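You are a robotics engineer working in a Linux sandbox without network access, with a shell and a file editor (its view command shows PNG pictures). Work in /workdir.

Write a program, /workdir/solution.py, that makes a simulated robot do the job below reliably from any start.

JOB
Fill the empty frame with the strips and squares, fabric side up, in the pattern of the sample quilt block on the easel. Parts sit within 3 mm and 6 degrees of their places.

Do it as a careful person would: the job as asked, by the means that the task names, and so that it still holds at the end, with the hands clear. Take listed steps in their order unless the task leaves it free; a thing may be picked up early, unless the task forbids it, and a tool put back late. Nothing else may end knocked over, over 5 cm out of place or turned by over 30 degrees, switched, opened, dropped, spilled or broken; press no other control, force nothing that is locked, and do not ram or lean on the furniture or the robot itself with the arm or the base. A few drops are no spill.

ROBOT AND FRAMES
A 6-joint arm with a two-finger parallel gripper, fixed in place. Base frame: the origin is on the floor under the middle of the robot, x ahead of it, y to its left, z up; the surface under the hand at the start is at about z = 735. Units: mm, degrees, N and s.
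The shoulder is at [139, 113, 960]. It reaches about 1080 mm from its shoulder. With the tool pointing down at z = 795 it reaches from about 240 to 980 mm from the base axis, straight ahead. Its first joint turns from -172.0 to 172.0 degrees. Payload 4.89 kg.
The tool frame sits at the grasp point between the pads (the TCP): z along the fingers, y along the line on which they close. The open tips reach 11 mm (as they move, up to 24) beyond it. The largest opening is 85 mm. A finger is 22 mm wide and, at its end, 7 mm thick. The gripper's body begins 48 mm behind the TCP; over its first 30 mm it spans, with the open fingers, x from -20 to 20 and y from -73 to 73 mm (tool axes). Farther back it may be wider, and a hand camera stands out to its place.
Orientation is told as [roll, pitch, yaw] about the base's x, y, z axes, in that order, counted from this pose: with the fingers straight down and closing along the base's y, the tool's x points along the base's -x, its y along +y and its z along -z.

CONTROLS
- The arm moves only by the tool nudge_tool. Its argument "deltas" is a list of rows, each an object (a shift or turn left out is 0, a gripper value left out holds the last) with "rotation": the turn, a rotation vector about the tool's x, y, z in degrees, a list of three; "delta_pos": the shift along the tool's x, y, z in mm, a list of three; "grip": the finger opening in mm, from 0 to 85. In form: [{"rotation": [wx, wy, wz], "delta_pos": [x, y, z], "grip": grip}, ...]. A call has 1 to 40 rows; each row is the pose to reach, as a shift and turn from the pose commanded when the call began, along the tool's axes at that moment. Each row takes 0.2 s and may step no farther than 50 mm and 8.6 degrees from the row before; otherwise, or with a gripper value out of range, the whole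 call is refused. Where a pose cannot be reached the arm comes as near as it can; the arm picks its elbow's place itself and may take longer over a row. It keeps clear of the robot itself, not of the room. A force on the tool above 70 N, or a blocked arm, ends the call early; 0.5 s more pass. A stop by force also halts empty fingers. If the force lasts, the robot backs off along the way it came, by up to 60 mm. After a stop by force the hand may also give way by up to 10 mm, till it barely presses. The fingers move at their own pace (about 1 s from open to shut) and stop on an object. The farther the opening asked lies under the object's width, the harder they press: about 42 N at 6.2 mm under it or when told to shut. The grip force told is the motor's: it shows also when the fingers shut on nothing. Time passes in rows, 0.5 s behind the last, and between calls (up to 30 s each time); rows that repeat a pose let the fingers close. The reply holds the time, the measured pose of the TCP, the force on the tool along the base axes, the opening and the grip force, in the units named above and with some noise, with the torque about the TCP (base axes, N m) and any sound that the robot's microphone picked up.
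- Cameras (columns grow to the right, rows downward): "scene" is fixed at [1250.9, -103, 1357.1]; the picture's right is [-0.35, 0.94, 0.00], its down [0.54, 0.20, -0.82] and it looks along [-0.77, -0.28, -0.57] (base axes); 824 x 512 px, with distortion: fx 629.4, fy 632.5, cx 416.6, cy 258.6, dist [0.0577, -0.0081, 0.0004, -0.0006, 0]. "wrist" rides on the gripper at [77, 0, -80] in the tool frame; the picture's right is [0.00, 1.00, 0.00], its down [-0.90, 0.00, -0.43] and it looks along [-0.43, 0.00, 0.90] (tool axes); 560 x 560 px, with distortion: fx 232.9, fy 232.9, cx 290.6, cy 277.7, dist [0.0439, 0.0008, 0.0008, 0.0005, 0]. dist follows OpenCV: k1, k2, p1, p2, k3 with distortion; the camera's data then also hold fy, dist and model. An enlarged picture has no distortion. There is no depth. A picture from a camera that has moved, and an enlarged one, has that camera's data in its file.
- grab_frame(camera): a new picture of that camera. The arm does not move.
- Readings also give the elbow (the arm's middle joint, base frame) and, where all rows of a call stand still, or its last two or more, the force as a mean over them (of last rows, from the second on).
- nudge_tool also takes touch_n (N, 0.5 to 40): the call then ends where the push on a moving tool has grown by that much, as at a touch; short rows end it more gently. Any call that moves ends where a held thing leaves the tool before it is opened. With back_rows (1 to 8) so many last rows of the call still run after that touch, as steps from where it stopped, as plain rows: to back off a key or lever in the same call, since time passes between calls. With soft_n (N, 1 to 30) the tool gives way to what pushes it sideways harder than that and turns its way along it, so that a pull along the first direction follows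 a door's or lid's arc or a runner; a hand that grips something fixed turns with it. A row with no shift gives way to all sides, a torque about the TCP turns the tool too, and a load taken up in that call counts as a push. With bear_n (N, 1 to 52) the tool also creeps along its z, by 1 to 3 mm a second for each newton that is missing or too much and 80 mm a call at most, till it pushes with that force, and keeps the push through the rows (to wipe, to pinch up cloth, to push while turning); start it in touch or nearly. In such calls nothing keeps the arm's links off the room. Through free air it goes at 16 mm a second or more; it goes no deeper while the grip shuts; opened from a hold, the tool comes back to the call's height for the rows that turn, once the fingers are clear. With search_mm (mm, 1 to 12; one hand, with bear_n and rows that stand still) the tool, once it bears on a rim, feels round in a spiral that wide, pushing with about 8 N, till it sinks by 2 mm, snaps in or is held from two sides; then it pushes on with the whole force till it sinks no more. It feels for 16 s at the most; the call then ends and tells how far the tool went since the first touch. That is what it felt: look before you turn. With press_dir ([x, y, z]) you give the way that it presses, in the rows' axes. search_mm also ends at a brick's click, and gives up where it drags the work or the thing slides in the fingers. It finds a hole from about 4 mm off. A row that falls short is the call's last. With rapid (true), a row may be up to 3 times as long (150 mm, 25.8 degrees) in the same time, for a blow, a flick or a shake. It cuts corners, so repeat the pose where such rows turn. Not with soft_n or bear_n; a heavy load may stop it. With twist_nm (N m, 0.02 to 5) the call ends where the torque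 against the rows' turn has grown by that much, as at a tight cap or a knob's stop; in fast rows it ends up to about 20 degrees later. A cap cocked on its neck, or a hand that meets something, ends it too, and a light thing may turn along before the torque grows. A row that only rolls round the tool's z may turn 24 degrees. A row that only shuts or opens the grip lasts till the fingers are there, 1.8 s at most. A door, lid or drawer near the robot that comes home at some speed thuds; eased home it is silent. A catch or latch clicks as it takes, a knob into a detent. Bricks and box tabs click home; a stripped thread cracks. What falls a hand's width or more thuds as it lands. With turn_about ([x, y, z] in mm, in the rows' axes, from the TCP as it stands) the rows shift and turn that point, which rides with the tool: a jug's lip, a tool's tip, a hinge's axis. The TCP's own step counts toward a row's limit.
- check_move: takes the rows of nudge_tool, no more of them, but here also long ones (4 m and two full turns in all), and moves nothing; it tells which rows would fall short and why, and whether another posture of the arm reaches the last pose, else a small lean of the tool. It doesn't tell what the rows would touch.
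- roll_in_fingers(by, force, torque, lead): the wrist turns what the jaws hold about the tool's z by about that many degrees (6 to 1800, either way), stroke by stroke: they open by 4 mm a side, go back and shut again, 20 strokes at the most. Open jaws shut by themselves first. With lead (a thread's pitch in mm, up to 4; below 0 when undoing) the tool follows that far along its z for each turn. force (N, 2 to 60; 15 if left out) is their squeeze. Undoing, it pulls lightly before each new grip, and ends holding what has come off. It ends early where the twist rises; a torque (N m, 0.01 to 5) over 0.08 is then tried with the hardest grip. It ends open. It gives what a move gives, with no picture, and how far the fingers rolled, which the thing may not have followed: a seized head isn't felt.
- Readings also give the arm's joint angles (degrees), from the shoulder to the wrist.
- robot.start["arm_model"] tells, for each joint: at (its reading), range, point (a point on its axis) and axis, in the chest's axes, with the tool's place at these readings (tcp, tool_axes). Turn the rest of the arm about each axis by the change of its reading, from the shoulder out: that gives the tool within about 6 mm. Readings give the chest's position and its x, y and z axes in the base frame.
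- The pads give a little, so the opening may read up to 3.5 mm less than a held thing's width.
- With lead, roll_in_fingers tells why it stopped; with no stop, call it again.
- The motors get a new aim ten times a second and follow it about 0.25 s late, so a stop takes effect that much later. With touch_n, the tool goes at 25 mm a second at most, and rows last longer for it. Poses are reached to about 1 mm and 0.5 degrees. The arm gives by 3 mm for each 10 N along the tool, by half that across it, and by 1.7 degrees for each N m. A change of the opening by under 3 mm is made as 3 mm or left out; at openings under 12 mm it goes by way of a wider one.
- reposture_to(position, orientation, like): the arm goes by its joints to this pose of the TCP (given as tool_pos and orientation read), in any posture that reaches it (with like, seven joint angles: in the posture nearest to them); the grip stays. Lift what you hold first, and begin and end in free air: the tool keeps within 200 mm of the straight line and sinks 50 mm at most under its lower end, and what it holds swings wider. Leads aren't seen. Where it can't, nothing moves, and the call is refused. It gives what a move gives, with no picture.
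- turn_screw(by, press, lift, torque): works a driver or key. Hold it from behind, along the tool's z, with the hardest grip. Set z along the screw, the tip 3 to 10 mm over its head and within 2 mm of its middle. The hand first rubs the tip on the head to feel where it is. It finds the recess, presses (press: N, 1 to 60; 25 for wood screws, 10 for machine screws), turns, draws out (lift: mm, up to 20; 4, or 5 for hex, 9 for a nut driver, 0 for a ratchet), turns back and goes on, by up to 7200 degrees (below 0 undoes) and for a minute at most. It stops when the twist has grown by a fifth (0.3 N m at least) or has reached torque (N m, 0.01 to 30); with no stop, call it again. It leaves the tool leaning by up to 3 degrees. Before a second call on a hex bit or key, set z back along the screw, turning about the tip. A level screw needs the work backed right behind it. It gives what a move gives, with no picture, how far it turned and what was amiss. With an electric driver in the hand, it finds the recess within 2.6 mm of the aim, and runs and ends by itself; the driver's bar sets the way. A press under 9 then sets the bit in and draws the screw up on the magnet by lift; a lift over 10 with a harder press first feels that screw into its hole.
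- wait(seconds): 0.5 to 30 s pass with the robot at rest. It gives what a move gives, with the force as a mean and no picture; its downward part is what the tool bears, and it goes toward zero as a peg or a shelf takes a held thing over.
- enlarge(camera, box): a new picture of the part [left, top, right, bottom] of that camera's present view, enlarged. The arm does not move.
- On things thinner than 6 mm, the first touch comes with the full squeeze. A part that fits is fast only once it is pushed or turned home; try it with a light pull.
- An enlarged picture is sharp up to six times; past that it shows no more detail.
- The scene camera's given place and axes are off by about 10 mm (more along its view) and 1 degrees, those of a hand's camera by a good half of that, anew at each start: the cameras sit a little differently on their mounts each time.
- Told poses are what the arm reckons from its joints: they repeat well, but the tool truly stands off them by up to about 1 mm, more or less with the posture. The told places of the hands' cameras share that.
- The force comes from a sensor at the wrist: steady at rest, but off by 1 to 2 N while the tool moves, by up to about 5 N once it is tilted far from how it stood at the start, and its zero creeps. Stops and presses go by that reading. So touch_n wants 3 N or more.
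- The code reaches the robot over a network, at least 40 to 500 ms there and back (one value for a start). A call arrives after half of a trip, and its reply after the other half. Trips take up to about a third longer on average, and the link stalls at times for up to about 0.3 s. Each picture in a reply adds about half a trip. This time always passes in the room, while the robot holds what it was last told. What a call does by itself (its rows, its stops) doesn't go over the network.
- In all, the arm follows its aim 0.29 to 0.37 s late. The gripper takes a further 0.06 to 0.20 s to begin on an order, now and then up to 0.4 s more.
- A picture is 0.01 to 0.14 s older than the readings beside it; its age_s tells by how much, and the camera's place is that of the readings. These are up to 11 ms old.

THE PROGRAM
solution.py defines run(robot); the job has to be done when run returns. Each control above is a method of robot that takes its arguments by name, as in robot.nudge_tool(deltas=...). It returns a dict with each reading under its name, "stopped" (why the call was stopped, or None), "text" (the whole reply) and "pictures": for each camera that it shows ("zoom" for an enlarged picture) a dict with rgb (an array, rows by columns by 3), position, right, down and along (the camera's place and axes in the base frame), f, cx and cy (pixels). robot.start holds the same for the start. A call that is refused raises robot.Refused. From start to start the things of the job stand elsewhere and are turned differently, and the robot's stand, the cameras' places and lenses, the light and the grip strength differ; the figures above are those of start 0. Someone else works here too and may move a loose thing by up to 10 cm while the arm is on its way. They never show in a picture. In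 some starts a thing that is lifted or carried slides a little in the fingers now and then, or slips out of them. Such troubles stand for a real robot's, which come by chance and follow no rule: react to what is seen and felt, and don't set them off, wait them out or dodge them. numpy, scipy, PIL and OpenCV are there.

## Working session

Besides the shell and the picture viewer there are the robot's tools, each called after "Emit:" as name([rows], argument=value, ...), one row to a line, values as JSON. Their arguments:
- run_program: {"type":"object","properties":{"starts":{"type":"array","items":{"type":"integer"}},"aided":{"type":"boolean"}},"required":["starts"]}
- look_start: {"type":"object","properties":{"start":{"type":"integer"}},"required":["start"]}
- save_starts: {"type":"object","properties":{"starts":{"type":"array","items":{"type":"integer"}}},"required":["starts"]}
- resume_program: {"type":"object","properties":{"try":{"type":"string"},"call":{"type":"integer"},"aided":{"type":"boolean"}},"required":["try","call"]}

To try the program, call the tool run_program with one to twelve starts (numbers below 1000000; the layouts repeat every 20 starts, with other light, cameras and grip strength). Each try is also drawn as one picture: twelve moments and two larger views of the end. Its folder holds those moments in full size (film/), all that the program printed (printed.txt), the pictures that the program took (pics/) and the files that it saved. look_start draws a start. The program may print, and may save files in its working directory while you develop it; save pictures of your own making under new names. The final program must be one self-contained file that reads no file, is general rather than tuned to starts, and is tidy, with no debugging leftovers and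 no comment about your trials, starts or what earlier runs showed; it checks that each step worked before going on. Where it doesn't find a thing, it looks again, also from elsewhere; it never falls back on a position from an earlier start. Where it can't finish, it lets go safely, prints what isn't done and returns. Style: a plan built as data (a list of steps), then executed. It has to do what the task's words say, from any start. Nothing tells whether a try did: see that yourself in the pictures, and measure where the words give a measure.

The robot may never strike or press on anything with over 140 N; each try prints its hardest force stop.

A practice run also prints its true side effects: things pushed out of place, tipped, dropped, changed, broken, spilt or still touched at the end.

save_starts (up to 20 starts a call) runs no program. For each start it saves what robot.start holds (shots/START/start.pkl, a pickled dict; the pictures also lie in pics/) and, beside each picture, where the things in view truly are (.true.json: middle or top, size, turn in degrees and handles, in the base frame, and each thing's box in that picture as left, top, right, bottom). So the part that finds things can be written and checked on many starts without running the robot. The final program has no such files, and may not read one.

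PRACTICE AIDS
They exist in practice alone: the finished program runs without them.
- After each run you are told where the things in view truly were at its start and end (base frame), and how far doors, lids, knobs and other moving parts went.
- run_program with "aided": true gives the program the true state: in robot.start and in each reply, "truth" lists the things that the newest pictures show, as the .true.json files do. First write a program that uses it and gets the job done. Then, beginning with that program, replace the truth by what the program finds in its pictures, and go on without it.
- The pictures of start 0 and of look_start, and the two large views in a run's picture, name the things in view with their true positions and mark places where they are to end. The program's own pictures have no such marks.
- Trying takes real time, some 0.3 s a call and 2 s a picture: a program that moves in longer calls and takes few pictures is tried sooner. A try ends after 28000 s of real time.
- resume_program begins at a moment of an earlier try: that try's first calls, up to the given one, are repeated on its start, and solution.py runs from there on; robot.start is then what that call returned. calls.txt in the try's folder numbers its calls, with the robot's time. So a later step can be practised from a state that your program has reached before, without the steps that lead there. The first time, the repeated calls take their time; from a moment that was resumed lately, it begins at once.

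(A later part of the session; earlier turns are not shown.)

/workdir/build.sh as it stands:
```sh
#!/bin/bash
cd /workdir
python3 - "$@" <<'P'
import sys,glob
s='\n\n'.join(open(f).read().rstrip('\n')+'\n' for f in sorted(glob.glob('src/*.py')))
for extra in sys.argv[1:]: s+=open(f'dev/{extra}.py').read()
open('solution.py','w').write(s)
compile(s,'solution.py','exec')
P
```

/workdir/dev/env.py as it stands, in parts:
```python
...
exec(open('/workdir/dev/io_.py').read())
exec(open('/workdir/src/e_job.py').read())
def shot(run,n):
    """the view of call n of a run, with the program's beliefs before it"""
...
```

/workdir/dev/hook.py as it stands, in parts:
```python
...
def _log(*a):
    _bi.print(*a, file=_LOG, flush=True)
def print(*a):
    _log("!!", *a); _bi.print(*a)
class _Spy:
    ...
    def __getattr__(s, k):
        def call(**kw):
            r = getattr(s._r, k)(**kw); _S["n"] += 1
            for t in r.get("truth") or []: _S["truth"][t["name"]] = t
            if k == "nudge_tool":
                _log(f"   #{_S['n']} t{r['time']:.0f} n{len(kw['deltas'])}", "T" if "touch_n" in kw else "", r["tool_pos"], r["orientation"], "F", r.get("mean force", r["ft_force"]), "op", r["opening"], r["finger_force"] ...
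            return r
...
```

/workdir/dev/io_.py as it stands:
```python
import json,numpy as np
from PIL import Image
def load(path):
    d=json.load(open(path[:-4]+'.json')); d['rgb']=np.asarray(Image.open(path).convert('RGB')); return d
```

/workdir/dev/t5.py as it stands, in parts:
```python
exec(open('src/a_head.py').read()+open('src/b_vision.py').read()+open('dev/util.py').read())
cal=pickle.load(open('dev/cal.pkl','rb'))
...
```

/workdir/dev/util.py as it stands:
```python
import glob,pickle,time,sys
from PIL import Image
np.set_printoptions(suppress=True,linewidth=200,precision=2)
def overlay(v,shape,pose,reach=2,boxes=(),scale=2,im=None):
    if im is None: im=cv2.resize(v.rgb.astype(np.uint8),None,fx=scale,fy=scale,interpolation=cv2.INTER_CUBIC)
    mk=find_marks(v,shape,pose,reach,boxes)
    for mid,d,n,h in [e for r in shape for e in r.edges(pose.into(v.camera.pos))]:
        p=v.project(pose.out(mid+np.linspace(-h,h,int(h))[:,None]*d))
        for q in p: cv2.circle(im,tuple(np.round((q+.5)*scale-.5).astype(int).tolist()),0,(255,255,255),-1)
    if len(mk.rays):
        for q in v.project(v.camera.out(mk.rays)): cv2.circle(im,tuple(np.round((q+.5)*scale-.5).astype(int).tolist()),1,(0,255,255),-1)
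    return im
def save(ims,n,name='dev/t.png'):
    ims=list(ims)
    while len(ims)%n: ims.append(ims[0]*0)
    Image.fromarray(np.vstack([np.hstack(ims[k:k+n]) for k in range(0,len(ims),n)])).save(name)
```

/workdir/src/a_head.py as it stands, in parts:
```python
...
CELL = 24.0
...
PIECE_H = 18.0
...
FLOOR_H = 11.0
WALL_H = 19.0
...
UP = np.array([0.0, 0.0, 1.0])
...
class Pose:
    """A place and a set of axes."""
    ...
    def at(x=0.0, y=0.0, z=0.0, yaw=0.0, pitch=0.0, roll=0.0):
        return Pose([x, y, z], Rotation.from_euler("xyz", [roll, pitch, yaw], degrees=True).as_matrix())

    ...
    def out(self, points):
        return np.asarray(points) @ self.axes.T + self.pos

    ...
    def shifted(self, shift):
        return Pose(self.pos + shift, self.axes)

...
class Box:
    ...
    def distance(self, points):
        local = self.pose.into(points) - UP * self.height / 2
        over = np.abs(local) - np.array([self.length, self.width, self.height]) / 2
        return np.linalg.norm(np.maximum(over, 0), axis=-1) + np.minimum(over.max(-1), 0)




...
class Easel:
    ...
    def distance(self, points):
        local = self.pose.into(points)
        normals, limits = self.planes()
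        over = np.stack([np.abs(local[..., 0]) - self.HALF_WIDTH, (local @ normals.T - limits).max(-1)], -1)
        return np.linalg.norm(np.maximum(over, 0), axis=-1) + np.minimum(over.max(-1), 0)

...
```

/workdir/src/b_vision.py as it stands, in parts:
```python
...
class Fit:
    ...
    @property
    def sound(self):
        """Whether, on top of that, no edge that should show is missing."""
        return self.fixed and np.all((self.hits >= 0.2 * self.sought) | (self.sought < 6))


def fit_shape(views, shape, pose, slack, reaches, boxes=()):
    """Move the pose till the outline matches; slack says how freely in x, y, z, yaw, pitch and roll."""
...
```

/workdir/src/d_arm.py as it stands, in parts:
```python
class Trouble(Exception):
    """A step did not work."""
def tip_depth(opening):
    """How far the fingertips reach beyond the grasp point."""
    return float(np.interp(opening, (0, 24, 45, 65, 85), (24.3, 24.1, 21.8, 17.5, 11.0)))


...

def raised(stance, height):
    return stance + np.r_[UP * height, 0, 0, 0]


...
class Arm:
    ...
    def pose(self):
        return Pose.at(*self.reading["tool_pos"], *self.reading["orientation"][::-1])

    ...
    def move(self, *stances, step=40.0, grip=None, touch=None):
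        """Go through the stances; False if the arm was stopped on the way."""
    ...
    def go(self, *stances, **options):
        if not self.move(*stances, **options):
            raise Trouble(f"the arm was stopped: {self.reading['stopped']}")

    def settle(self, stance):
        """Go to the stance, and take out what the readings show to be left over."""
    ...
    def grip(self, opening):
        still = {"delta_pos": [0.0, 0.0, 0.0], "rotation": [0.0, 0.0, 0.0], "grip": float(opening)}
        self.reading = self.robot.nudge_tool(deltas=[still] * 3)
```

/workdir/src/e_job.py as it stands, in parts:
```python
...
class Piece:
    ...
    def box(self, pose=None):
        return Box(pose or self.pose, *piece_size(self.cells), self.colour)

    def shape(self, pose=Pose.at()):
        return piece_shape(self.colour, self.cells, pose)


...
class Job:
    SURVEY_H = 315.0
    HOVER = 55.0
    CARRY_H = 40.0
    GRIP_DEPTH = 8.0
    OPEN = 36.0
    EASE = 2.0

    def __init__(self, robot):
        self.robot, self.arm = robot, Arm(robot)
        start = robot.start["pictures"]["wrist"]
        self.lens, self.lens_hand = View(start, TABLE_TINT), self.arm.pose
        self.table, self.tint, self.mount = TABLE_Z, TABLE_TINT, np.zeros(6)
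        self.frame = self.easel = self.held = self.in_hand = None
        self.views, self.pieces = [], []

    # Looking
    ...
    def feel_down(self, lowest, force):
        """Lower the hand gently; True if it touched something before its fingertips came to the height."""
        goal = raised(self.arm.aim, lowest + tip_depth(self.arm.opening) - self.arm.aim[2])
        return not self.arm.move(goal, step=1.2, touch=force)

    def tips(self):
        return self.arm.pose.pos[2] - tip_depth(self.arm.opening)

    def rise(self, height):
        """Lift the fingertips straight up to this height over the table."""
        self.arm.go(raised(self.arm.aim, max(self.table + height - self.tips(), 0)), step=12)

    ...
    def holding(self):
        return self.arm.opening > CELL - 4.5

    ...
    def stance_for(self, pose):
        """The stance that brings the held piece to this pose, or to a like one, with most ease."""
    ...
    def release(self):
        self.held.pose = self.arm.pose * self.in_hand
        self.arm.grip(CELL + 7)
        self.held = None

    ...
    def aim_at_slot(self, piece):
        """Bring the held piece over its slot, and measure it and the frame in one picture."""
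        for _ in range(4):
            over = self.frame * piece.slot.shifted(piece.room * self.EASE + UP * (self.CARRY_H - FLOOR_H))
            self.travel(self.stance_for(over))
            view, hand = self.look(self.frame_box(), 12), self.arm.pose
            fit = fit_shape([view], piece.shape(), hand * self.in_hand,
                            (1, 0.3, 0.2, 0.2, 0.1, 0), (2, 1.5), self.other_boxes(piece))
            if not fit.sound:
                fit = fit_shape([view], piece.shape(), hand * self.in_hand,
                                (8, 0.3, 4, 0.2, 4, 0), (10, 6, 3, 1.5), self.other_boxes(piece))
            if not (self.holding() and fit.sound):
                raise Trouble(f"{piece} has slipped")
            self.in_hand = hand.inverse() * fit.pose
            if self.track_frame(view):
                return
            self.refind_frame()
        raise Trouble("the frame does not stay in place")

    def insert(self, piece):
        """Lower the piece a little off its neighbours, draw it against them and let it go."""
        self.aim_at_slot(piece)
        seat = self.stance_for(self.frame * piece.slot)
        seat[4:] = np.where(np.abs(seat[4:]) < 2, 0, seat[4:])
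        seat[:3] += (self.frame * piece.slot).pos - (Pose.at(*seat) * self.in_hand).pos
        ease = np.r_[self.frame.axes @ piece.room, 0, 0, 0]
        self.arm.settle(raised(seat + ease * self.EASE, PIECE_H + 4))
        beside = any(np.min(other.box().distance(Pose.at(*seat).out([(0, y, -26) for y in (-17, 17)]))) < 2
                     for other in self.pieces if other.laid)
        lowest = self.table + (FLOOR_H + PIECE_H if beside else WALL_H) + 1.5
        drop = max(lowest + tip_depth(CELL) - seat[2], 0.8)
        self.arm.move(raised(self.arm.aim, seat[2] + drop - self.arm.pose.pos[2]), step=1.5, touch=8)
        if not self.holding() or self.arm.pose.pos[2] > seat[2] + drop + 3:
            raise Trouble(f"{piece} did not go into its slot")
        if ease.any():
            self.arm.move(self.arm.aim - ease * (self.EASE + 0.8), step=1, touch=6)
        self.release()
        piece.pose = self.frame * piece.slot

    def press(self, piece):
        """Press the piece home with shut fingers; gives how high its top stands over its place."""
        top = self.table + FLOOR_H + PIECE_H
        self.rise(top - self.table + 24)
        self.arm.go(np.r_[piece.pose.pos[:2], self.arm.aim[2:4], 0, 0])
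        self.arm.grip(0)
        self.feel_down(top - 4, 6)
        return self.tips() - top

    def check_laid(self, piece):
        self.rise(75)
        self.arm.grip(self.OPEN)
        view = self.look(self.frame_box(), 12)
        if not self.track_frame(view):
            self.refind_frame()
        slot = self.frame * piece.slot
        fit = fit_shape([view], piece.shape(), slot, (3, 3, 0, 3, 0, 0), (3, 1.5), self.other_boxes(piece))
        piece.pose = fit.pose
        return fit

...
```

View /workdir/dev/t.png

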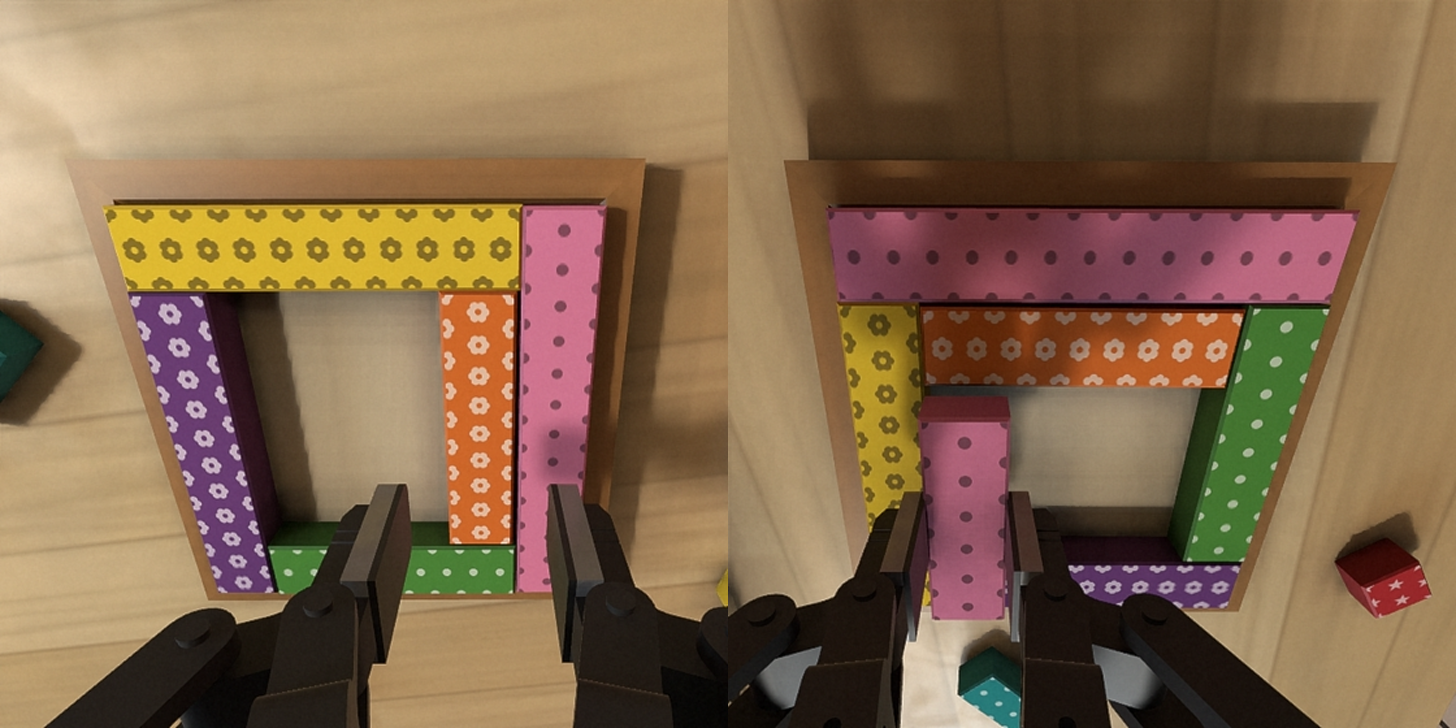

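```bash
cd /workdir && python3 - <<'E'
s=open('src/e_job.py').read()
a=s.index('    def insert(self'); b=s.index('    def check_laid')
s=s[:a]+'''    def insert(self, piece):
        """Rock the piece in, a little off its neighbour, draw it against that and let it go."""
        self.aim_at_slot(piece)
        slot = self.frame * piece.slot
        seat = self.stance_for(slot)
        seat[4:] = np.where(np.abs(seat[4:]) < 2, 0, seat[4:])
        seat[:3] += slot.pos - (Pose.at(*seat) * self.in_hand).pos
        under_fingers = Pose.at(*seat).out([(0, y, -tip_depth(CELL) - 2) for y in (-17, 17)])
        beside = any(other.laid and other.box().distance(under_fingers).min() < 2 for other in self.pieces)
        lowest = self.table + (FLOOR_H + PIECE_H if beside else WALL_H) + 1.5
        drop = max(lowest + tip_depth(CELL) - seat[2], 0.8)
        room = self.frame.axes @ piece.room
        tight = [axis for axis in self.frame.axes.T[:2] if abs(axis @ room) < 0.5]
        self.arm.settle(raised(shifted(seat, room * self.EASE), PIECE_H + 3))
        aim = raised(self.arm.aim, seat[2] - self.arm.pose.pos[2])
        way = []
        for entry in (PIECE_H, WALL_H - FLOOR_H):
            if entry > drop + 4:
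                sways = [axis * sign * self.SWAY for sign in (1, -1) for axis in tight] * (4 // len(tight))
                way += [raised(shifted(aim, sway), entry - depth)
                        for sway, depth in zip(sways, np.linspace(0.5, 4.5, len(sways)))]
        self.arm.move(*way, raised(aim, drop), step=1.4, touch=16)
        if not self.holding() or self.arm.pose.pos[2] > seat[2] + drop + 3:
            raise Trouble(f"{piece} did not go into its slot")
        if room.any():
            self.arm.move(shifted(self.arm.aim, -room * (self.EASE + 2)), step=1, touch=10)
        self.release()
        piece.pose = slot

    def press(self, piece):
        """Press the piece home with shut fingers; gives how high its top stands over its place."""
        top = self.table + FLOOR_H + PIECE_H
        self.rise(top - self.table + 14)
        self.arm.go(np.r_[piece.pose.pos[:2], self.arm.aim[2:4], 0, 0])
        self.arm.grip(0)
        self.feel_down(top - 4, 6)
        return self.tips() - top

'''+s[b:]
s=s.replace("    EASE = 2.0\n","    EASE = 2.0\n    SWAY = 1.3\n")
s=s.replace('''            if not fit.sound:
                fit = fit_shape([view], piece.shape(), hand * self.in_hand,''','''            if not fit.whole:
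                fit = fit_shape([view], piece.shape(), hand * self.in_hand,''')
s=s.replace("if not (self.holding() and fit.sound):","if not (self.holding() and fit.whole):")
open('src/e_job.py','w').write(s)
s=open('src/b_vision.py').read()
s=s.replace('''    def sound(self):
        """Whether, on top of that, no edge that should show is missing."""
        return self.fixed and np.all((self.hits >= 0.2 * self.sought) | (self.sought < 6))
''','''    def whole(self):
        """Whether something was found and no edge that should show is missing."""
        return self.hits.sum() >= 4 and np.all((self.hits >= 0.2 * self.sought) | (self.sought < 6))

    @property
    def sound(self):
        return self.fixed and self.whole
''')
open('src/b_vision.py','w').write(s)
s=open('src/d_arm.py').read()
s=s.replace('''def raised(stance, height):
    return stance + np.r_[UP * height, 0, 0, 0]
''','''def shifted(stance, shift):
    return stance + np.r_[shift, 0, 0, 0]


def raised(stance, height):
    return shifted(stance, UP * height)
''')
open('src/d_arm.py','w').write(s)
s=open('dev/hook.py').read()
s=s.replace('r["stopped"] or ""','(r["stopped"] or "")[:60]')
s=s.replace('''def print(*a):
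    _log("!!", *a); _bi.print(*a)''','''def print(*a):
    _log("!!", *a); _bi.print(*[x[:100] for x in a])''')
open('dev/hook.py','w').write(s)
E
./build.sh hook
cat > dev/judge.py <<'E'
"""summary of runs: troubles, laid offsets"""
import sys,glob,re,numpy as np
for d in sorted(glob.glob(f'runs/{sys.argv[1]}_*')):
    L=open(d+'/log.txt').read().split('\n')
    off=[];prev=''
    for i,l in enumerate(L):
        if l.startswith('> '): prev=l
        m=re.match(r'  fit#\d+ (\w+) d \[(.*?)\]',l)
        if m and prev.startswith('> check_laid') and m[1]!='None': off.append([float(x) for x in m[2].split()])
    off=np.array(off).reshape(-1,6)
    ev=[l[2:].split(' the')[0] for l in L if re.match(r'> (hunt|set_aside|refind|recover|turn|drag|locate)',l)]
    print(d[5:],'laid',len(off),'maxoff',np.abs(off[:,[0,1,3]]).max(0).round(1) if len(off) else '',ev,[l[3:90] for l in L if l.startswith('!!') or 'Error' in l])
E
```

```text
(no output)
```

Emit:
run_program(starts=[20,21,23,24,25,26], aided=true)

```text
start 20: the program ran to its end; ended at 376 s after 168 calls; force stops 0; side effects: none; picture: runs/011_start20/film.png
truly, at the start (base frame, mm): empty frame middle [515.0, -435.0, 744.0], turned 173.0 degrees; red square middle [608.0, -293.0, 744.0], turned 29.0 degrees; white square middle [749.0, -647.0, 744.0], turned -110.0 degrees; yellow short strip middle [357.0, -322.0, 744.0], turned -23.0 degrees; teal short strip middle [665.0, -472.0, 744.0], turned -145.0 degrees; blue short strip middle [755.0, -453.0, 744.0], turned -33.0 degrees; pink short strip middle [759.0, -544.0, 744.0], turned 153.0 degrees; orange strip middle [753.0, -341.0, 744.0], turned -176.0 degrees; green strip middle [504.0, -282.0, 744.0], turned 135.0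 degrees; purple long strip middle [399.0, -623.0, 744.0], turned 141.0 degrees; yellow long strip middle [340.0, -424.0, 744.0], turned -91.0 degrees; pink long strip middle [756.0, -294.0, 744.0], turned -180.0 degrees; quilt block sample middle [579.0, -674.0, 830.0], turned 174.0 degrees
truly, at the end (base frame, mm): empty frame middle [513.0, -435.0, 744.0], turned 172.0 degrees; red square middle [608.0, -293.0, 744.0], turned 29.0 degrees; white square middle [749.0, -647.0, 744.0], turned -110.0 degrees; yellow short strip middle [357.0, -322.0, 744.0], turned -23.0 degrees; teal short strip middle [665.0, -472.0, 744.0], turned -145.0 degrees; blue short strip middle [550.0, -429.0, 764.0], turned -98.0 degrees; pink short strip middle [521.0, -471.0, 755.0], turned 172.0 degrees; orange strip middle [476.0, -431.0, 755.0], turned -98.0 degrees; green strip middle [521.0, -375.0, 755.0], turned 172.0 degrees; purple long strip middle [574.0, -432.0, 755.0], turned 82.0 degrees; yellow long strip middle [517.0, -497.0, 755.0], turned 172.0 degrees; pink long strip middle [453.0, -427.0, 755.0], turned -98.0 degrees; quilt block sample middle [579.0, -674.0, 830.0], turned 174.0 degrees; lantern roof middle [890.0, -565.0, 761.0], turned -176.0 degrees; battery tea light middle [930.0, -385.0, 753.0], turned -180.0 degrees
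lay the blue strip of 3 cells: the arm was stopped: stopped in row 2: the held thing left the tool; 
lay the blue strip of 3 cells: the blue strip of 3 cells is out of the hand's reach
lay the blue strip of 3 cells: the blue strip of 3 cells is out of the hand's reach
Not done: lay the blue strip of 3 cells; lay the teal strip of 2 cells; lay the yellow strip of 2 ce

start 21: the program ran to its end; ended at 360 s after 187 calls; force stops 0; side effects: none; picture: runs/011_start21/film.png
truly, at the start (base frame, mm): empty frame middle [351.0, -484.0, 744.0], turned 2.0 degrees; red square middle [161.0, -477.0, 744.0], turned -73.0 degrees; white square middle [588.0, -579.0, 744.0], turned 24.0 degrees; yellow short strip middle [443.0, -320.0, 744.0], turned -95.0 degrees; teal short strip middle [640.0, -629.0, 744.0], turned -83.0 degrees; blue short strip middle [655.0, -403.0, 744.0], turned 5.0 degrees; pink short strip middle [580.0, -651.0, 744.0], turned -69.0 degrees; orange strip middle [504.0, -380.0, 744.0], turned -177.0 degrees; green strip middle [289.0, -348.0, 744.0], turned 11.0 degrees; purple long strip middle [387.0, -635.0, 744.0], turned 14.0 degrees; yellow long strip middle [152.0, -344.0, 744.0], turned -86.0 degrees; pink long strip middle [533.0, -465.0, 744.0], turned -170.0 degrees; quilt block sample middle [396.0, -775.0, 830.0], turned -178.0 degrees
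truly, at the end (base frame, mm): empty frame middle [349.0, -485.0, 744.0], turned 3.0 degrees; red square middle [161.0, -477.0, 744.0], turned -73.0 degrees; white square middle [588.0, -579.0, 744.0], turned 24.0 degrees; yellow short strip middle [443.0, -320.0, 744.0], turned -95.0 degrees; teal short strip middle [640.0, -629.0, 744.0], turned -83.0 degrees; blue short strip middle [385.0, -471.0, 763.0], turned 93.0 degrees; pink short strip middle [363.0, -521.0, 755.0], turned 3.0 degrees; orange strip middle [313.0, -486.0, 755.0], turned 93.0 degrees; green strip middle [347.0, -424.0, 755.0], turned 3.0 degrees; purple long strip middle [409.0, -470.0, 755.0], turned 93.0 degrees; yellow long strip middle [364.0, -545.0, 755.0], turned 3.0 degrees; pink long strip middle [289.0, -487.0, 755.0], turned 93.0 degrees; quilt block sample middle [396.0, -775.0, 830.0], turned -178.0 degrees; lantern roof middle [740.0, -615.0, 761.0], turned -176.0 degrees; battery tea light middle [780.0, -435.0, 753.0], turned -180.0 degrees
lay the blue strip of 3 cells: the blue strip of 3 cells did not go into its slot
lay the blue strip of 3 cells: the blue strip of 3 cells does not lie flat
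lay the blue strip of 3 cells: the blue strip of 3 cells is out of the hand's reach
Not done: lay the blue strip of 3 cells; lay the teal strip of 2 cells; lay the yellow strip of 2 ce

start 23: the program ran to its end; ended at 403 s after 185 calls; force stops 0; side effects: none; picture: runs/011_start23/film.png
truly, at the start (base frame, mm): empty frame middle [472.0, -541.0, 744.0], turned 175.0 degrees; red square middle [229.0, -744.0, 744.0], turned -53.0 degrees; white square middle [652.0, -708.0, 744.0], turned -32.0 degrees; yellow short strip middle [323.0, -530.0, 744.0], turned -22.0 degrees; teal short strip middle [682.0, -407.0, 744.0], turned 52.0 degrees; blue short strip middle [679.0, -501.0, 744.0], turned 25.0 degrees; pink short strip middle [617.0, -651.0, 744.0], turned -159.0 degrees; orange strip middle [420.0, -389.0, 744.0], turned 178.0 degrees; green strip middle [310.0, -393.0, 744.0], turned -145.0 degrees; purple long strip middle [293.0, -629.0, 744.0], turned -172.0 degrees; yellow long strip middle [218.0, -508.0, 744.0], turned 65.0 degrees; pink long strip middle [720.0, -568.0, 744.0], turned 175.0 degrees
truly, at the end (base frame, mm): empty frame middle [472.0, -541.0, 744.0], turned 175.0 degrees; red square middle [229.0, -744.0, 744.0], turned -53.0 degrees; white square middle [652.0, -708.0, 744.0], turned -32.0 degrees; yellow short strip middle [323.0, -530.0, 744.0], turned -22.0 degrees; teal short strip middle [682.0, -407.0, 744.0], turned 52.0 degrees; blue short strip middle [509.0, -532.0, 763.0], turned 85.0 degrees; pink short strip middle [481.0, -578.0, 755.0], turned 175.0 degrees; orange strip middle [435.0, -538.0, 755.0], turned -95.0 degrees; green strip middle [477.0, -480.0, 755.0],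 turned 175.0 degrees; purple long strip middle [533.0, -534.0, 755.0], turned -95.0 degrees; yellow long strip middle [479.0, -602.0, 755.0], turned -5.0 degrees; pink long strip middle [411.0, -536.0, 755.0], turned 85.0 degrees; quilt block sample middle [444.0, -799.0, 830.0], turned -161.0 degrees; lantern roof middle [790.0, -665.0, 761.0], turned -176.0 degrees; battery tea light middle [830.0, -485.0, 753.0], turned -180.0 degrees
lay the pink strip of 3 cells: the arm was stopped: stopped in row 5: the held thing left the tool; 
lay the blue strip of 3 cells: the blue strip of 3 cells does not lie flat
lay the blue strip of 3 cells: the blue strip of 3 cells is out of the hand's reach
lay the blue strip of 3 cells: the blue strip of 3 cells is out of the hand's reach
Not done: lay the blue strip of 3 cells; lay the teal strip of 2 cells; lay the yellow strip of 2 ce

start 24: the program ran to its end; ended at 470 s after 246 calls; force stops 0; side effects: none; picture: runs/011_start24/film.png
truly, at the start (base frame, mm): empty frame middle [492.0, -406.0, 744.0], turned 174.0 degrees; red square middle [667.0, -285.0, 744.0], turned 11.0 degrees; white square middle [410.0, -275.0, 744.0], turned 75.0 degrees; yellow short strip middle [483.0, -562.0, 744.0], turned 20.0 degrees; teal short strip middle [698.0, -519.0, 744.0], turned 32.0 degrees; blue short strip middle [610.0, -568.0, 744.0], turned -140.0 degrees; pink short strip middle [758.0, -295.0, 744.0], turned -166.0 degrees; orange strip middle [499.0, -261.0, 744.0], turned -162.0 degrees; green strip middle [292.0, -286.0, 744.0], turned -47.0 degrees; purple long strip middle [378.0, -555.0, 744.0], turned -160.0 degrees; yellow long strip middle [306.0, -436.0, 744.0], turned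 88.0 degrees; pink long strip middle [675.0, -461.0, 744.0], turned -176.0 degrees
truly, at the end (base frame, mm): empty frame middle [491.0, -407.0, 744.0], turned 173.0 degrees; red square middle [503.0, -396.0, 755.0], turned -7.0 degrees; white square middle [501.0, -420.0, 755.0], turned 83.0 degrees; yellow short strip middle [478.0, -406.0, 755.0], turned 83.0 degrees; teal short strip middle [495.0, -370.0, 755.0], turned -7.0 degrees; blue short strip middle [528.0, -399.0, 755.0], turned -97.0 degrees; pink short strip middle [498.0, -444.0, 755.0], turned 173.0 degrees; orange strip middle [454.0, -403.0, 755.0], turned -97.0 degrees; green strip middle [497.0, -347.0, 755.0], turned -7.0 degrees; purple long strip middle [552.0, -402.0, 755.0], turned -97.0 degrees; yellow long strip middle [496.0, -468.0, 755.0], turned 173.0 degrees; pink long strip middle [430.0, -400.0, 755.0], turned -97.0 degrees; quilt block sample middle [411.0, -711.0, 830.0], turned -162.0 degrees
The block is laid.

start 25: the program ran to its end; ended at 572 s after 310 calls; force stops 0; side effects: cabin log is still touched; picture: runs/011_start25/film.png
truly, at the start (base frame, mm): empty frame middle [302.0, -445.0, 744.0], turned 178.0 degrees; red square middle [229.0, -323.0, 744.0], turned -75.0 degrees; white square middle [488.0, -426.0, 744.0], turned 105.0 degrees; yellow short strip middle [371.0, -589.0, 744.0], turned 15.0 degrees; teal short strip middle [516.0, -500.0, 744.0], turned -155.0 degrees; blue short strip middle [479.0, -334.0, 744.0], turned 158.0 degrees; pink short strip middle [568.0, -615.0, 744.0], turned 72.0 degrees; orange strip middle [645.0, -461.0, 744.0], turned 93.0 degrees; green strip middle [135.0, -307.0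, 744.0], turned 28.0 degrees; purple long strip middle [151.0, -638.0, 744.0], turned -122.0 degrees; yellow long strip middle [129.0, -438.0, 744.0], turned 93.0 degrees; pink long strip middle [442.0, -544.0, 744.0], turned 90.0 degrees
truly, at the end (base frame, mm): empty frame middle [294.0, -446.0, 744.0], turned 178.0 degrees; red square middle [307.0, -435.0, 755.0], turned -92.0 degrees; white square middle [303.0, -460.0, 782.0], turned 88.0 degrees; yellow short strip middle [282.0, -446.0, 755.0], turned -92.0 degrees; teal short strip middle [296.0, -410.0, 755.0], turned 178.0 degrees; blue short strip middle [331.0, -436.0, 755.0], turned -92.0 degrees; pink short strip middle [304.0, -483.0, 755.0], turned -2.0 degrees; orange strip middle [258.0, -444.0, 755.0], turned 88.0 degrees; green strip middle [297.0, -386.0, 755.0], turned -2.0 degrees; purple long strip middle [355.0, -437.0, 755.0], turned -92.0 degrees; yellow long strip middle [304.0, -507.0, 755.0], turned 178.0 degrees; pink long strip middle [234.0, -444.0, 755.0], turned 88.0 degrees; quilt block sample middle [330.0, -719.0, 830.0], turned 180.0 degrees; lantern roof middle [690.0, -615.0, 761.0], turned -176.0 degrees; battery tea light middle [730.0, -435.0, 753.0], turned -180.0 degrees
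lay the green strip of 4 cells: the arm was stopped: stopped in row 6: the held thing left the tool;
lay the red square: the red square did not go into its slot
lay the white square: the white square has slipped
lay the white square: the arm fell short of its aim
ver
    self.rise(self.CARRY_H + PIECE_H - self.GRIP_DEPTH)
    ~~~~~~~~~^^^^^^^^^^^^^^^^^^^^^^^^^^^^^^^^^^^^^^^^^^
  File "solution.py", line 950, in rise
    self.arm.go(raised(self.arm.aim, max(self.table + height - self.tips(), 0)), step=12)
    ~~~~~~~~~~~^^^^^^^^^^^^^^^^^^^^^^^^^^^^^^^^^^^^^^^^^^^^^^^^^^^^^^^^^^^^^^^^^^^^^^^^^^
  File "solution.py", line 806, in go
    if not self.move(*stances, **options):
           ~~~~~~~~~^^^^^^^^^^^^^^^^^^^^^
  File "solution.py", line 797, in move
    raise Trouble("the arm fell short of its aim")
<run_path>.Trouble: the arm fell short of its aim

start 26: the program ran to its end; ended at 332 s after 228 calls; force stops 0; side effects: none; picture: runs/011_start26/film.png
truly, at the start (base frame, mm): empty frame middle [377.0, 469.0, 744.0], turned -5.0 degrees; red square middle [500.0, 327.0, 744.0], turned -94.0 degrees; white square middle [387.0, 313.0, 744.0], turned -63.0 degrees; yellow short strip middle [523.0, 552.0, 744.0], turned 175.0 degrees; teal short strip middle [185.0, 416.0, 744.0], turned -44.0 degrees; blue short strip middle [269.0, 333.0, 744.0], turned -174.0 degrees; pink short strip middle [284.0, 794.0, 744.0], turned -33.0 degrees; orange strip middle [137.0, 590.0, 744.0], turned -64.0 degrees; green strip middle [537.0, 420.0, 744.0], turned 177.0 degrees; purple long strip middle [515.0, 702.0, 744.0], turned 35.0 degrees; yellow long strip middle [620.0, 482.0, 744.0], turned -91.0 degrees; pink long strip middle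 [160.0, 499.0, 744.0], turned 9.0 degrees; quilt block sample middle [344.0, 660.0, 830.0], turned 2.0 degrees
truly, at the end (base frame, mm): empty frame middle [377.0, 469.0, 744.0], turned -5.0 degrees; red square middle [500.0, 327.0, 744.0], turned -94.0 degrees; white square middle [387.0, 313.0, 744.0], turned -63.0 degrees; yellow short strip middle [523.0, 552.0, 744.0], turned 175.0 degrees; teal short strip middle [185.0, 416.0, 744.0], turned -44.0 degrees; blue short strip middle [269.0, 333.0, 744.0], turned -174.0 degrees; pink short strip middle [284.0, 794.0, 744.0], turned -33.0 degrees; orange strip middle [137.0, 590.0, 744.0], turned -64.0 degrees; green strip middle [537.0, 420.0, 744.0], turned 177.0 degrees; purple long strip middle [515.0, 702.0, 744.0], turned 35.0 degrees; yellow long strip middle [620.0, 482.0, 744.0], turned -91.0 degrees; pink long strip middle [160.0, 499.0, 744.0], turned 9.0 degrees; lantern leaflet middle [-240.0, 784.0, 868.0], turned 0.0 degrees; lantern base middle [-230.0, 485.0, 747.0], turned 0.0 degrees; house panel middle [-395.0, 567.0, 798.0], turned 0.0 degrees; tree panel middle [-395.0, 603.0, 798.0], turned 0.0 degrees
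truly, parts that move: star punch lever turns from 0 (shut) to 54 (open) degrees: -0 at the start, -0 to -0 on the way, -0 at the end; eyelet press lever turns from 0 (shut) to 63 (open) degrees: -0 at the start, -0 to -0 on the way, -0 at the end
measure the frame: the frame was not found
measure the frame: the frame was not found
measure the frame: the frame was not found
Not done: measure the frame; read the sample; find the pieces
```

```bash
cd /workdir && python3 dev/judge.py 011 | cut -c1-130; grep -B12 -m1 '^!!' runs/011_start20/log.txt | cut -c1-160; echo; grep -B17 -m1 'blue strip of 3 cells does not' runs/011_start23/log.txt | cut -c1-150; echo; grep -B4 -m1 '^!!' runs/011_start23/log.txt | cut -c1-150;  grep -B3 -m1 '^!!' runs/011_start25/log.txt | cut -c1-150
```

```text
011_start20 laid 6 maxoff [0.7 2.  0.3] ['recover', 'recover', 'recover'] ['lay the blue strip of 3 cells: the arm was stopped: st
011_start21 laid 7 maxoff [2.  1.7 1.5] ['recover', 'set_aside', 'recover', 'recover'] ['lay the blue strip of 3 cells: the blue s
011_start23 laid 7 maxoff [0.7 1.6 1.3] ['recover', 'recover', 'recover', 'recover'] ['lay the pink strip of 3 cells: the arm was 
011_start24 laid 11 maxoff [2.2 1.1 0.7] [] ['The block is laid.']
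011_start25 laid 10 maxoff [0.9 1.3 1.8] ['recover', 'hunt', 'hunt', 'recover', 'set_aside', 'recover', 'set_aside', 'hunt', 'hunt
011_start26 laid 0 maxoff  ['recover', 'recover', 'recover'] ['measure the frame: the frame was not found', 'measure the frame: th
   #154 t349 n2  [547.1, -426.5, 800.4] [0.0, 0.2, -97.8] F [0.4, -0.5, 0.8] op 24.0 19.3  
   #155 t354 n22 T [547.9, -426.7, 790.0] [0.1, -0.1, -97.7] F [1.3, 1.3, 5.8] op 24.0 19.1  
   #156 t356 n5 T [550.1, -427.2, 789.6] [-0.1, 0.0, -97.7] F [-3.2, 0.2, 4.0] op 24.0 18.9  
   #157 t358 n3  [550.1, -427.2, 789.7] [-0.1, -0.1, -97.7] F [-0.41, -0.13, 0.9] op 31.2 0.0  
> press the blue strip of 3 cells
   #158 t360 n2  [551.5, -427.4, 798.5] [-0.1, -0.1, -97.7] F [-0.3, -0.5, 0.2] op 31.2 0.0  
   #159 t361 n2  [549.0, -427.5, 798.4] [-0.1, -0.1, -97.7] F [0.1, -0.1, 0.0] op 31.2 0.0  
   #160 t363 n3  [549.3, -427.6, 799.2] [-0.1, -0.1, -97.8] F [-0.15, -0.09, 2.07] op 0.0 14.9  
   #161 t365 n14 T [549.3, -427.5, 799.2] [-0.1, 0.0, -97.7] F [0.1, 0.6, 0.6] op 0.0 15.1 stopped in row 5: the force on the tool changed by as much a 
< press proud 12.10 cpu 0.0
> check_laid the blue strip of 3 cells
   #162 t366 n4  [548.9, -427.4, 818.5] [-0.1, -0.1, -97.7] F [-0.5, 0.2, -0.3] op 0.0 19.7 stopped in row 2: the held thing left the tool; the commande 
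!! lay the blue strip of 3 cells: the arm was stopped: stopped in row 2: the held thing left the tool; the commanded pose is now the measured one

< aim_at_slot in hand [ -0.53   0.   -34.46  -0.03   0.2   -0.  ] cpu 0.1
   #168 t371 n3  [506.7, -530.5, 800.7] [0.3, -0.2, 85.5] F [-0.6, 1.0, 0.2] op 24.1 26.2  
   #169 t372 n2  [506.0, -531.3, 800.7] [0.3, -0.2, 85.5] F [-0.4, 0.8, -0.2] op 24.1 26.3  
   #170 t378 n22 T [506.3, -530.6, 791.6] [0.0, 0.0, 85.5] F [0.0, 2.5, 5.7] op 24.1 26.2  
   #171 t380 n5 T [508.8, -531.1, 791.2] [0.2, 0.0, 85.5] F [-3.8, 1.5, 4.8] op 24.1 26.0  
   #172 t382 n3  [508.8, -531.0, 791.3] [0.2, 0.1, 85.5] F [-0.63, 1.02, 0.0] op 30.7 0.0  
> press the blue strip of 3 cells
   #173 t383 n2  [509.7, -531.4, 799.1] [-0.1, -0.4, 85.5] F [-0.2, 1.0, -0.5] op 30.7 0.0  
   #174 t385 n2  [508.1, -531.6, 799.0] [-0.1, -0.3, 85.5] F [-0.1, 1.2, -0.1] op 30.7 0.1  
   #175 t387 n3  [508.1, -531.6, 799.0] [-0.1, -0.3, 85.5] F [-0.43, 1.16, -0.08] op 0.0 21.7  
   #176 t389 n14 T [508.2, -531.8, 798.6] [0.0, -0.3, 85.5] F [-0.6, 1.6, 0.1] op 0.0 21.6 stopped in row 5: the force on the tool changed by as much 
< press proud 10.80 cpu 0.0
> check_laid the blue strip of 3 cells
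   #177 t390 n4  [508.6, -531.6, 834.0] [-0.1, -0.3, 85.5] F [-0.3, 1.3, -0.6] op 0.0 21.4  
   #178 t393 n3  [508.7, -531.6, 834.0] [-0.1, -0.4, 85.5] F [-0.28, 1.18, -0.43] op 36.0 0.3  
  fit#179 None d [-0.35  0.24  0.   -0.01  0.    0.  ] [32 40 31 13] [33 40 31 14] 0.71 unsound
  fit#179 blue d [-0.56  0.35  0.   -1.29  0.    0.  ] [ 0  4  8 32] [ 0 32  8 32] 0.61 unsound
!! lay the blue strip of 3 cells: the blue strip of 3 cells does not lie flat

   #129 t296 n4  [616.5, -651.6, 783.5] [0.0, -0.3, 21.1] F [-0.1, 1.1, 0.9] op 36.0 0.0  
   #130 t299 n8 T [616.5, -651.5, 769.5] [0.0, -0.3, 21.1] F [-0.4, 1.0, 0.1] op 36.0 0.1  
   #131 t301 n3  [616.5, -651.6, 769.6] [0.0, -0.3, 21.2] F [-0.47, 0.95, 0.41] op 24.1 26.7  
   #132 t303 n5  [615.9, -651.1, 809.3] [-0.1, -0.3, 21.2] F [-0.3, 0.6, 0.3] op 17.1 0.1 stopped in row 5: the held thing left the tool; the commande
!! lay the pink strip of 3 cells: the arm was stopped: stopped in row 5: the held thing left the tool; the commanded pose is now the measured one
> insert the green strip of 4 cells
> aim_at_slot the green strip of 4 cells
   #94 t188 n11  [220.8, -349.5, 808.6] [-0.1, -0.1, -167.6] F [-0.2, 0.1, 0.3] op 17.3 0.1 stopped in row 6: the held thing left the tool; the comman
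!! lay the green strip of 4 cells: the arm was stopped: stopped in row 6: the held thing left the tool; the commanded pose is now the measured one
```

```bash
cd /workdir && cat > dev/show_n.py <<'E'
exec(open('dev/env.py').read())
ims=[]
for a in sys.argv[2:]:
    run,n=a.split(':'); v,m=shot('runs/'+run,int(n))
    ims.append(cv2.resize(v.rgb.astype(np.uint8),(int(sys.argv[1]),)*2,interpolation=cv2.INTER_CUBIC))
save(ims,min(len(ims),3 if len(ims)!=4 else 2))
E
grep -A16 'insert the pink strip of 3' runs/011_start23/log.txt | cut -c1-130; grep -E 'fit#1[56].* (pink|None)' runs/011_start23/log.txt | tail -4; python3 dev/show_n.py 800 011_start23:159 011_start23:179
```

```text
> insert the pink strip of 3 cells
> aim_at_slot the pink strip of 3 cells
   #143 t324 n9  [481.5, -574.4, 808.0] [0.0, 0.1, -4.5] F [-0.5, 0.8, -0.3] op 24.1 26.2  
  fit#144 pink d [-0.22  0.31 -0.01  0.02 -0.01  0.  ] [ 8 11  8 15] [ 8 11  8 19] 0.91 
  fit#144 None d [0.56 0.38 0.   0.04 0.   0.  ] [40 29  0 35] [40 29  0 35] 0.91 
< aim_at_slot in hand [ -0.49   0.31 -34.01   0.02   0.09   0.  ] cpu 0.1
   #145 t326 n3  [481.4, -575.2, 800.3] [0.0, 0.1, -4.5] F [-0.6, 0.9, 0.0] op 24.1 26.0  
   #146 t327 n2  [481.4, -575.1, 800.2] [0.1, 0.1, -4.5] F [-0.4, 0.7, -0.1] op 24.1 26.6  
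   #147 t329 n2  [480.7, -576.1, 800.1] [0.1, 0.1, -4.5] F [-0.5, 1.0, 0.3] op 24.1 26.5  
   #148 t330 n2  [479.8, -575.5, 800.2] [0.0, 0.1, -4.5] F [-0.5, 1.0, 0.5] op 24.1 26.1  
   #149 t331 n2  [481.1, -575.1, 799.9] [0.1, 0.1, -4.0] F [-0.5, 0.7, -0.4] op 24.1 26.1  
   #150 t337 n21 T [481.0, -575.6, 789.4] [0.1, 0.1, -4.0] F [-0.3, 1.0, 0.0] op 24.1 25.6  
   #151 t339 n5 T [480.9, -578.3, 789.5] [0.2, 0.0, -4.1] F [0.2, 3.5, 0.4] op 24.1 26.3  
   #152 t340 n3  [480.4, -579.1, 789.4] [0.2, 0.0, -4.1] F [-0.12, 1.57, 0.02] op 30.7 0.1  
> press the pink strip of 3 cells
   #153 t342 n2  [480.2, -578.9, 801.1] [0.2, 0.0, -4.1] F [-0.4, 0.7, -0.6] op 30.7 0.0  
   #154 t343 n2  [480.4, -576.6, 801.0] [0.2, 0.1, -4.1] F [-0.3, 0.9, 0.2] op 30.7 0.0  
  fit#159 None d [-0.   -0.15  0.   -0.07  0.    0.  ] [38 32 13 33] [40 32 13 33] 0.85 unsound
  fit#159 pink d [-0.   -1.58  0.   -0.1   0.    0.  ] [ 0 28  0 24] [ 0 32  0 29] 0.85 LOST
  fit#167 None d [-0.15  0.56  0.   -0.08  0.    0.  ] [35 40 29  0] [35 40 29  2] 0.82 unsound
```

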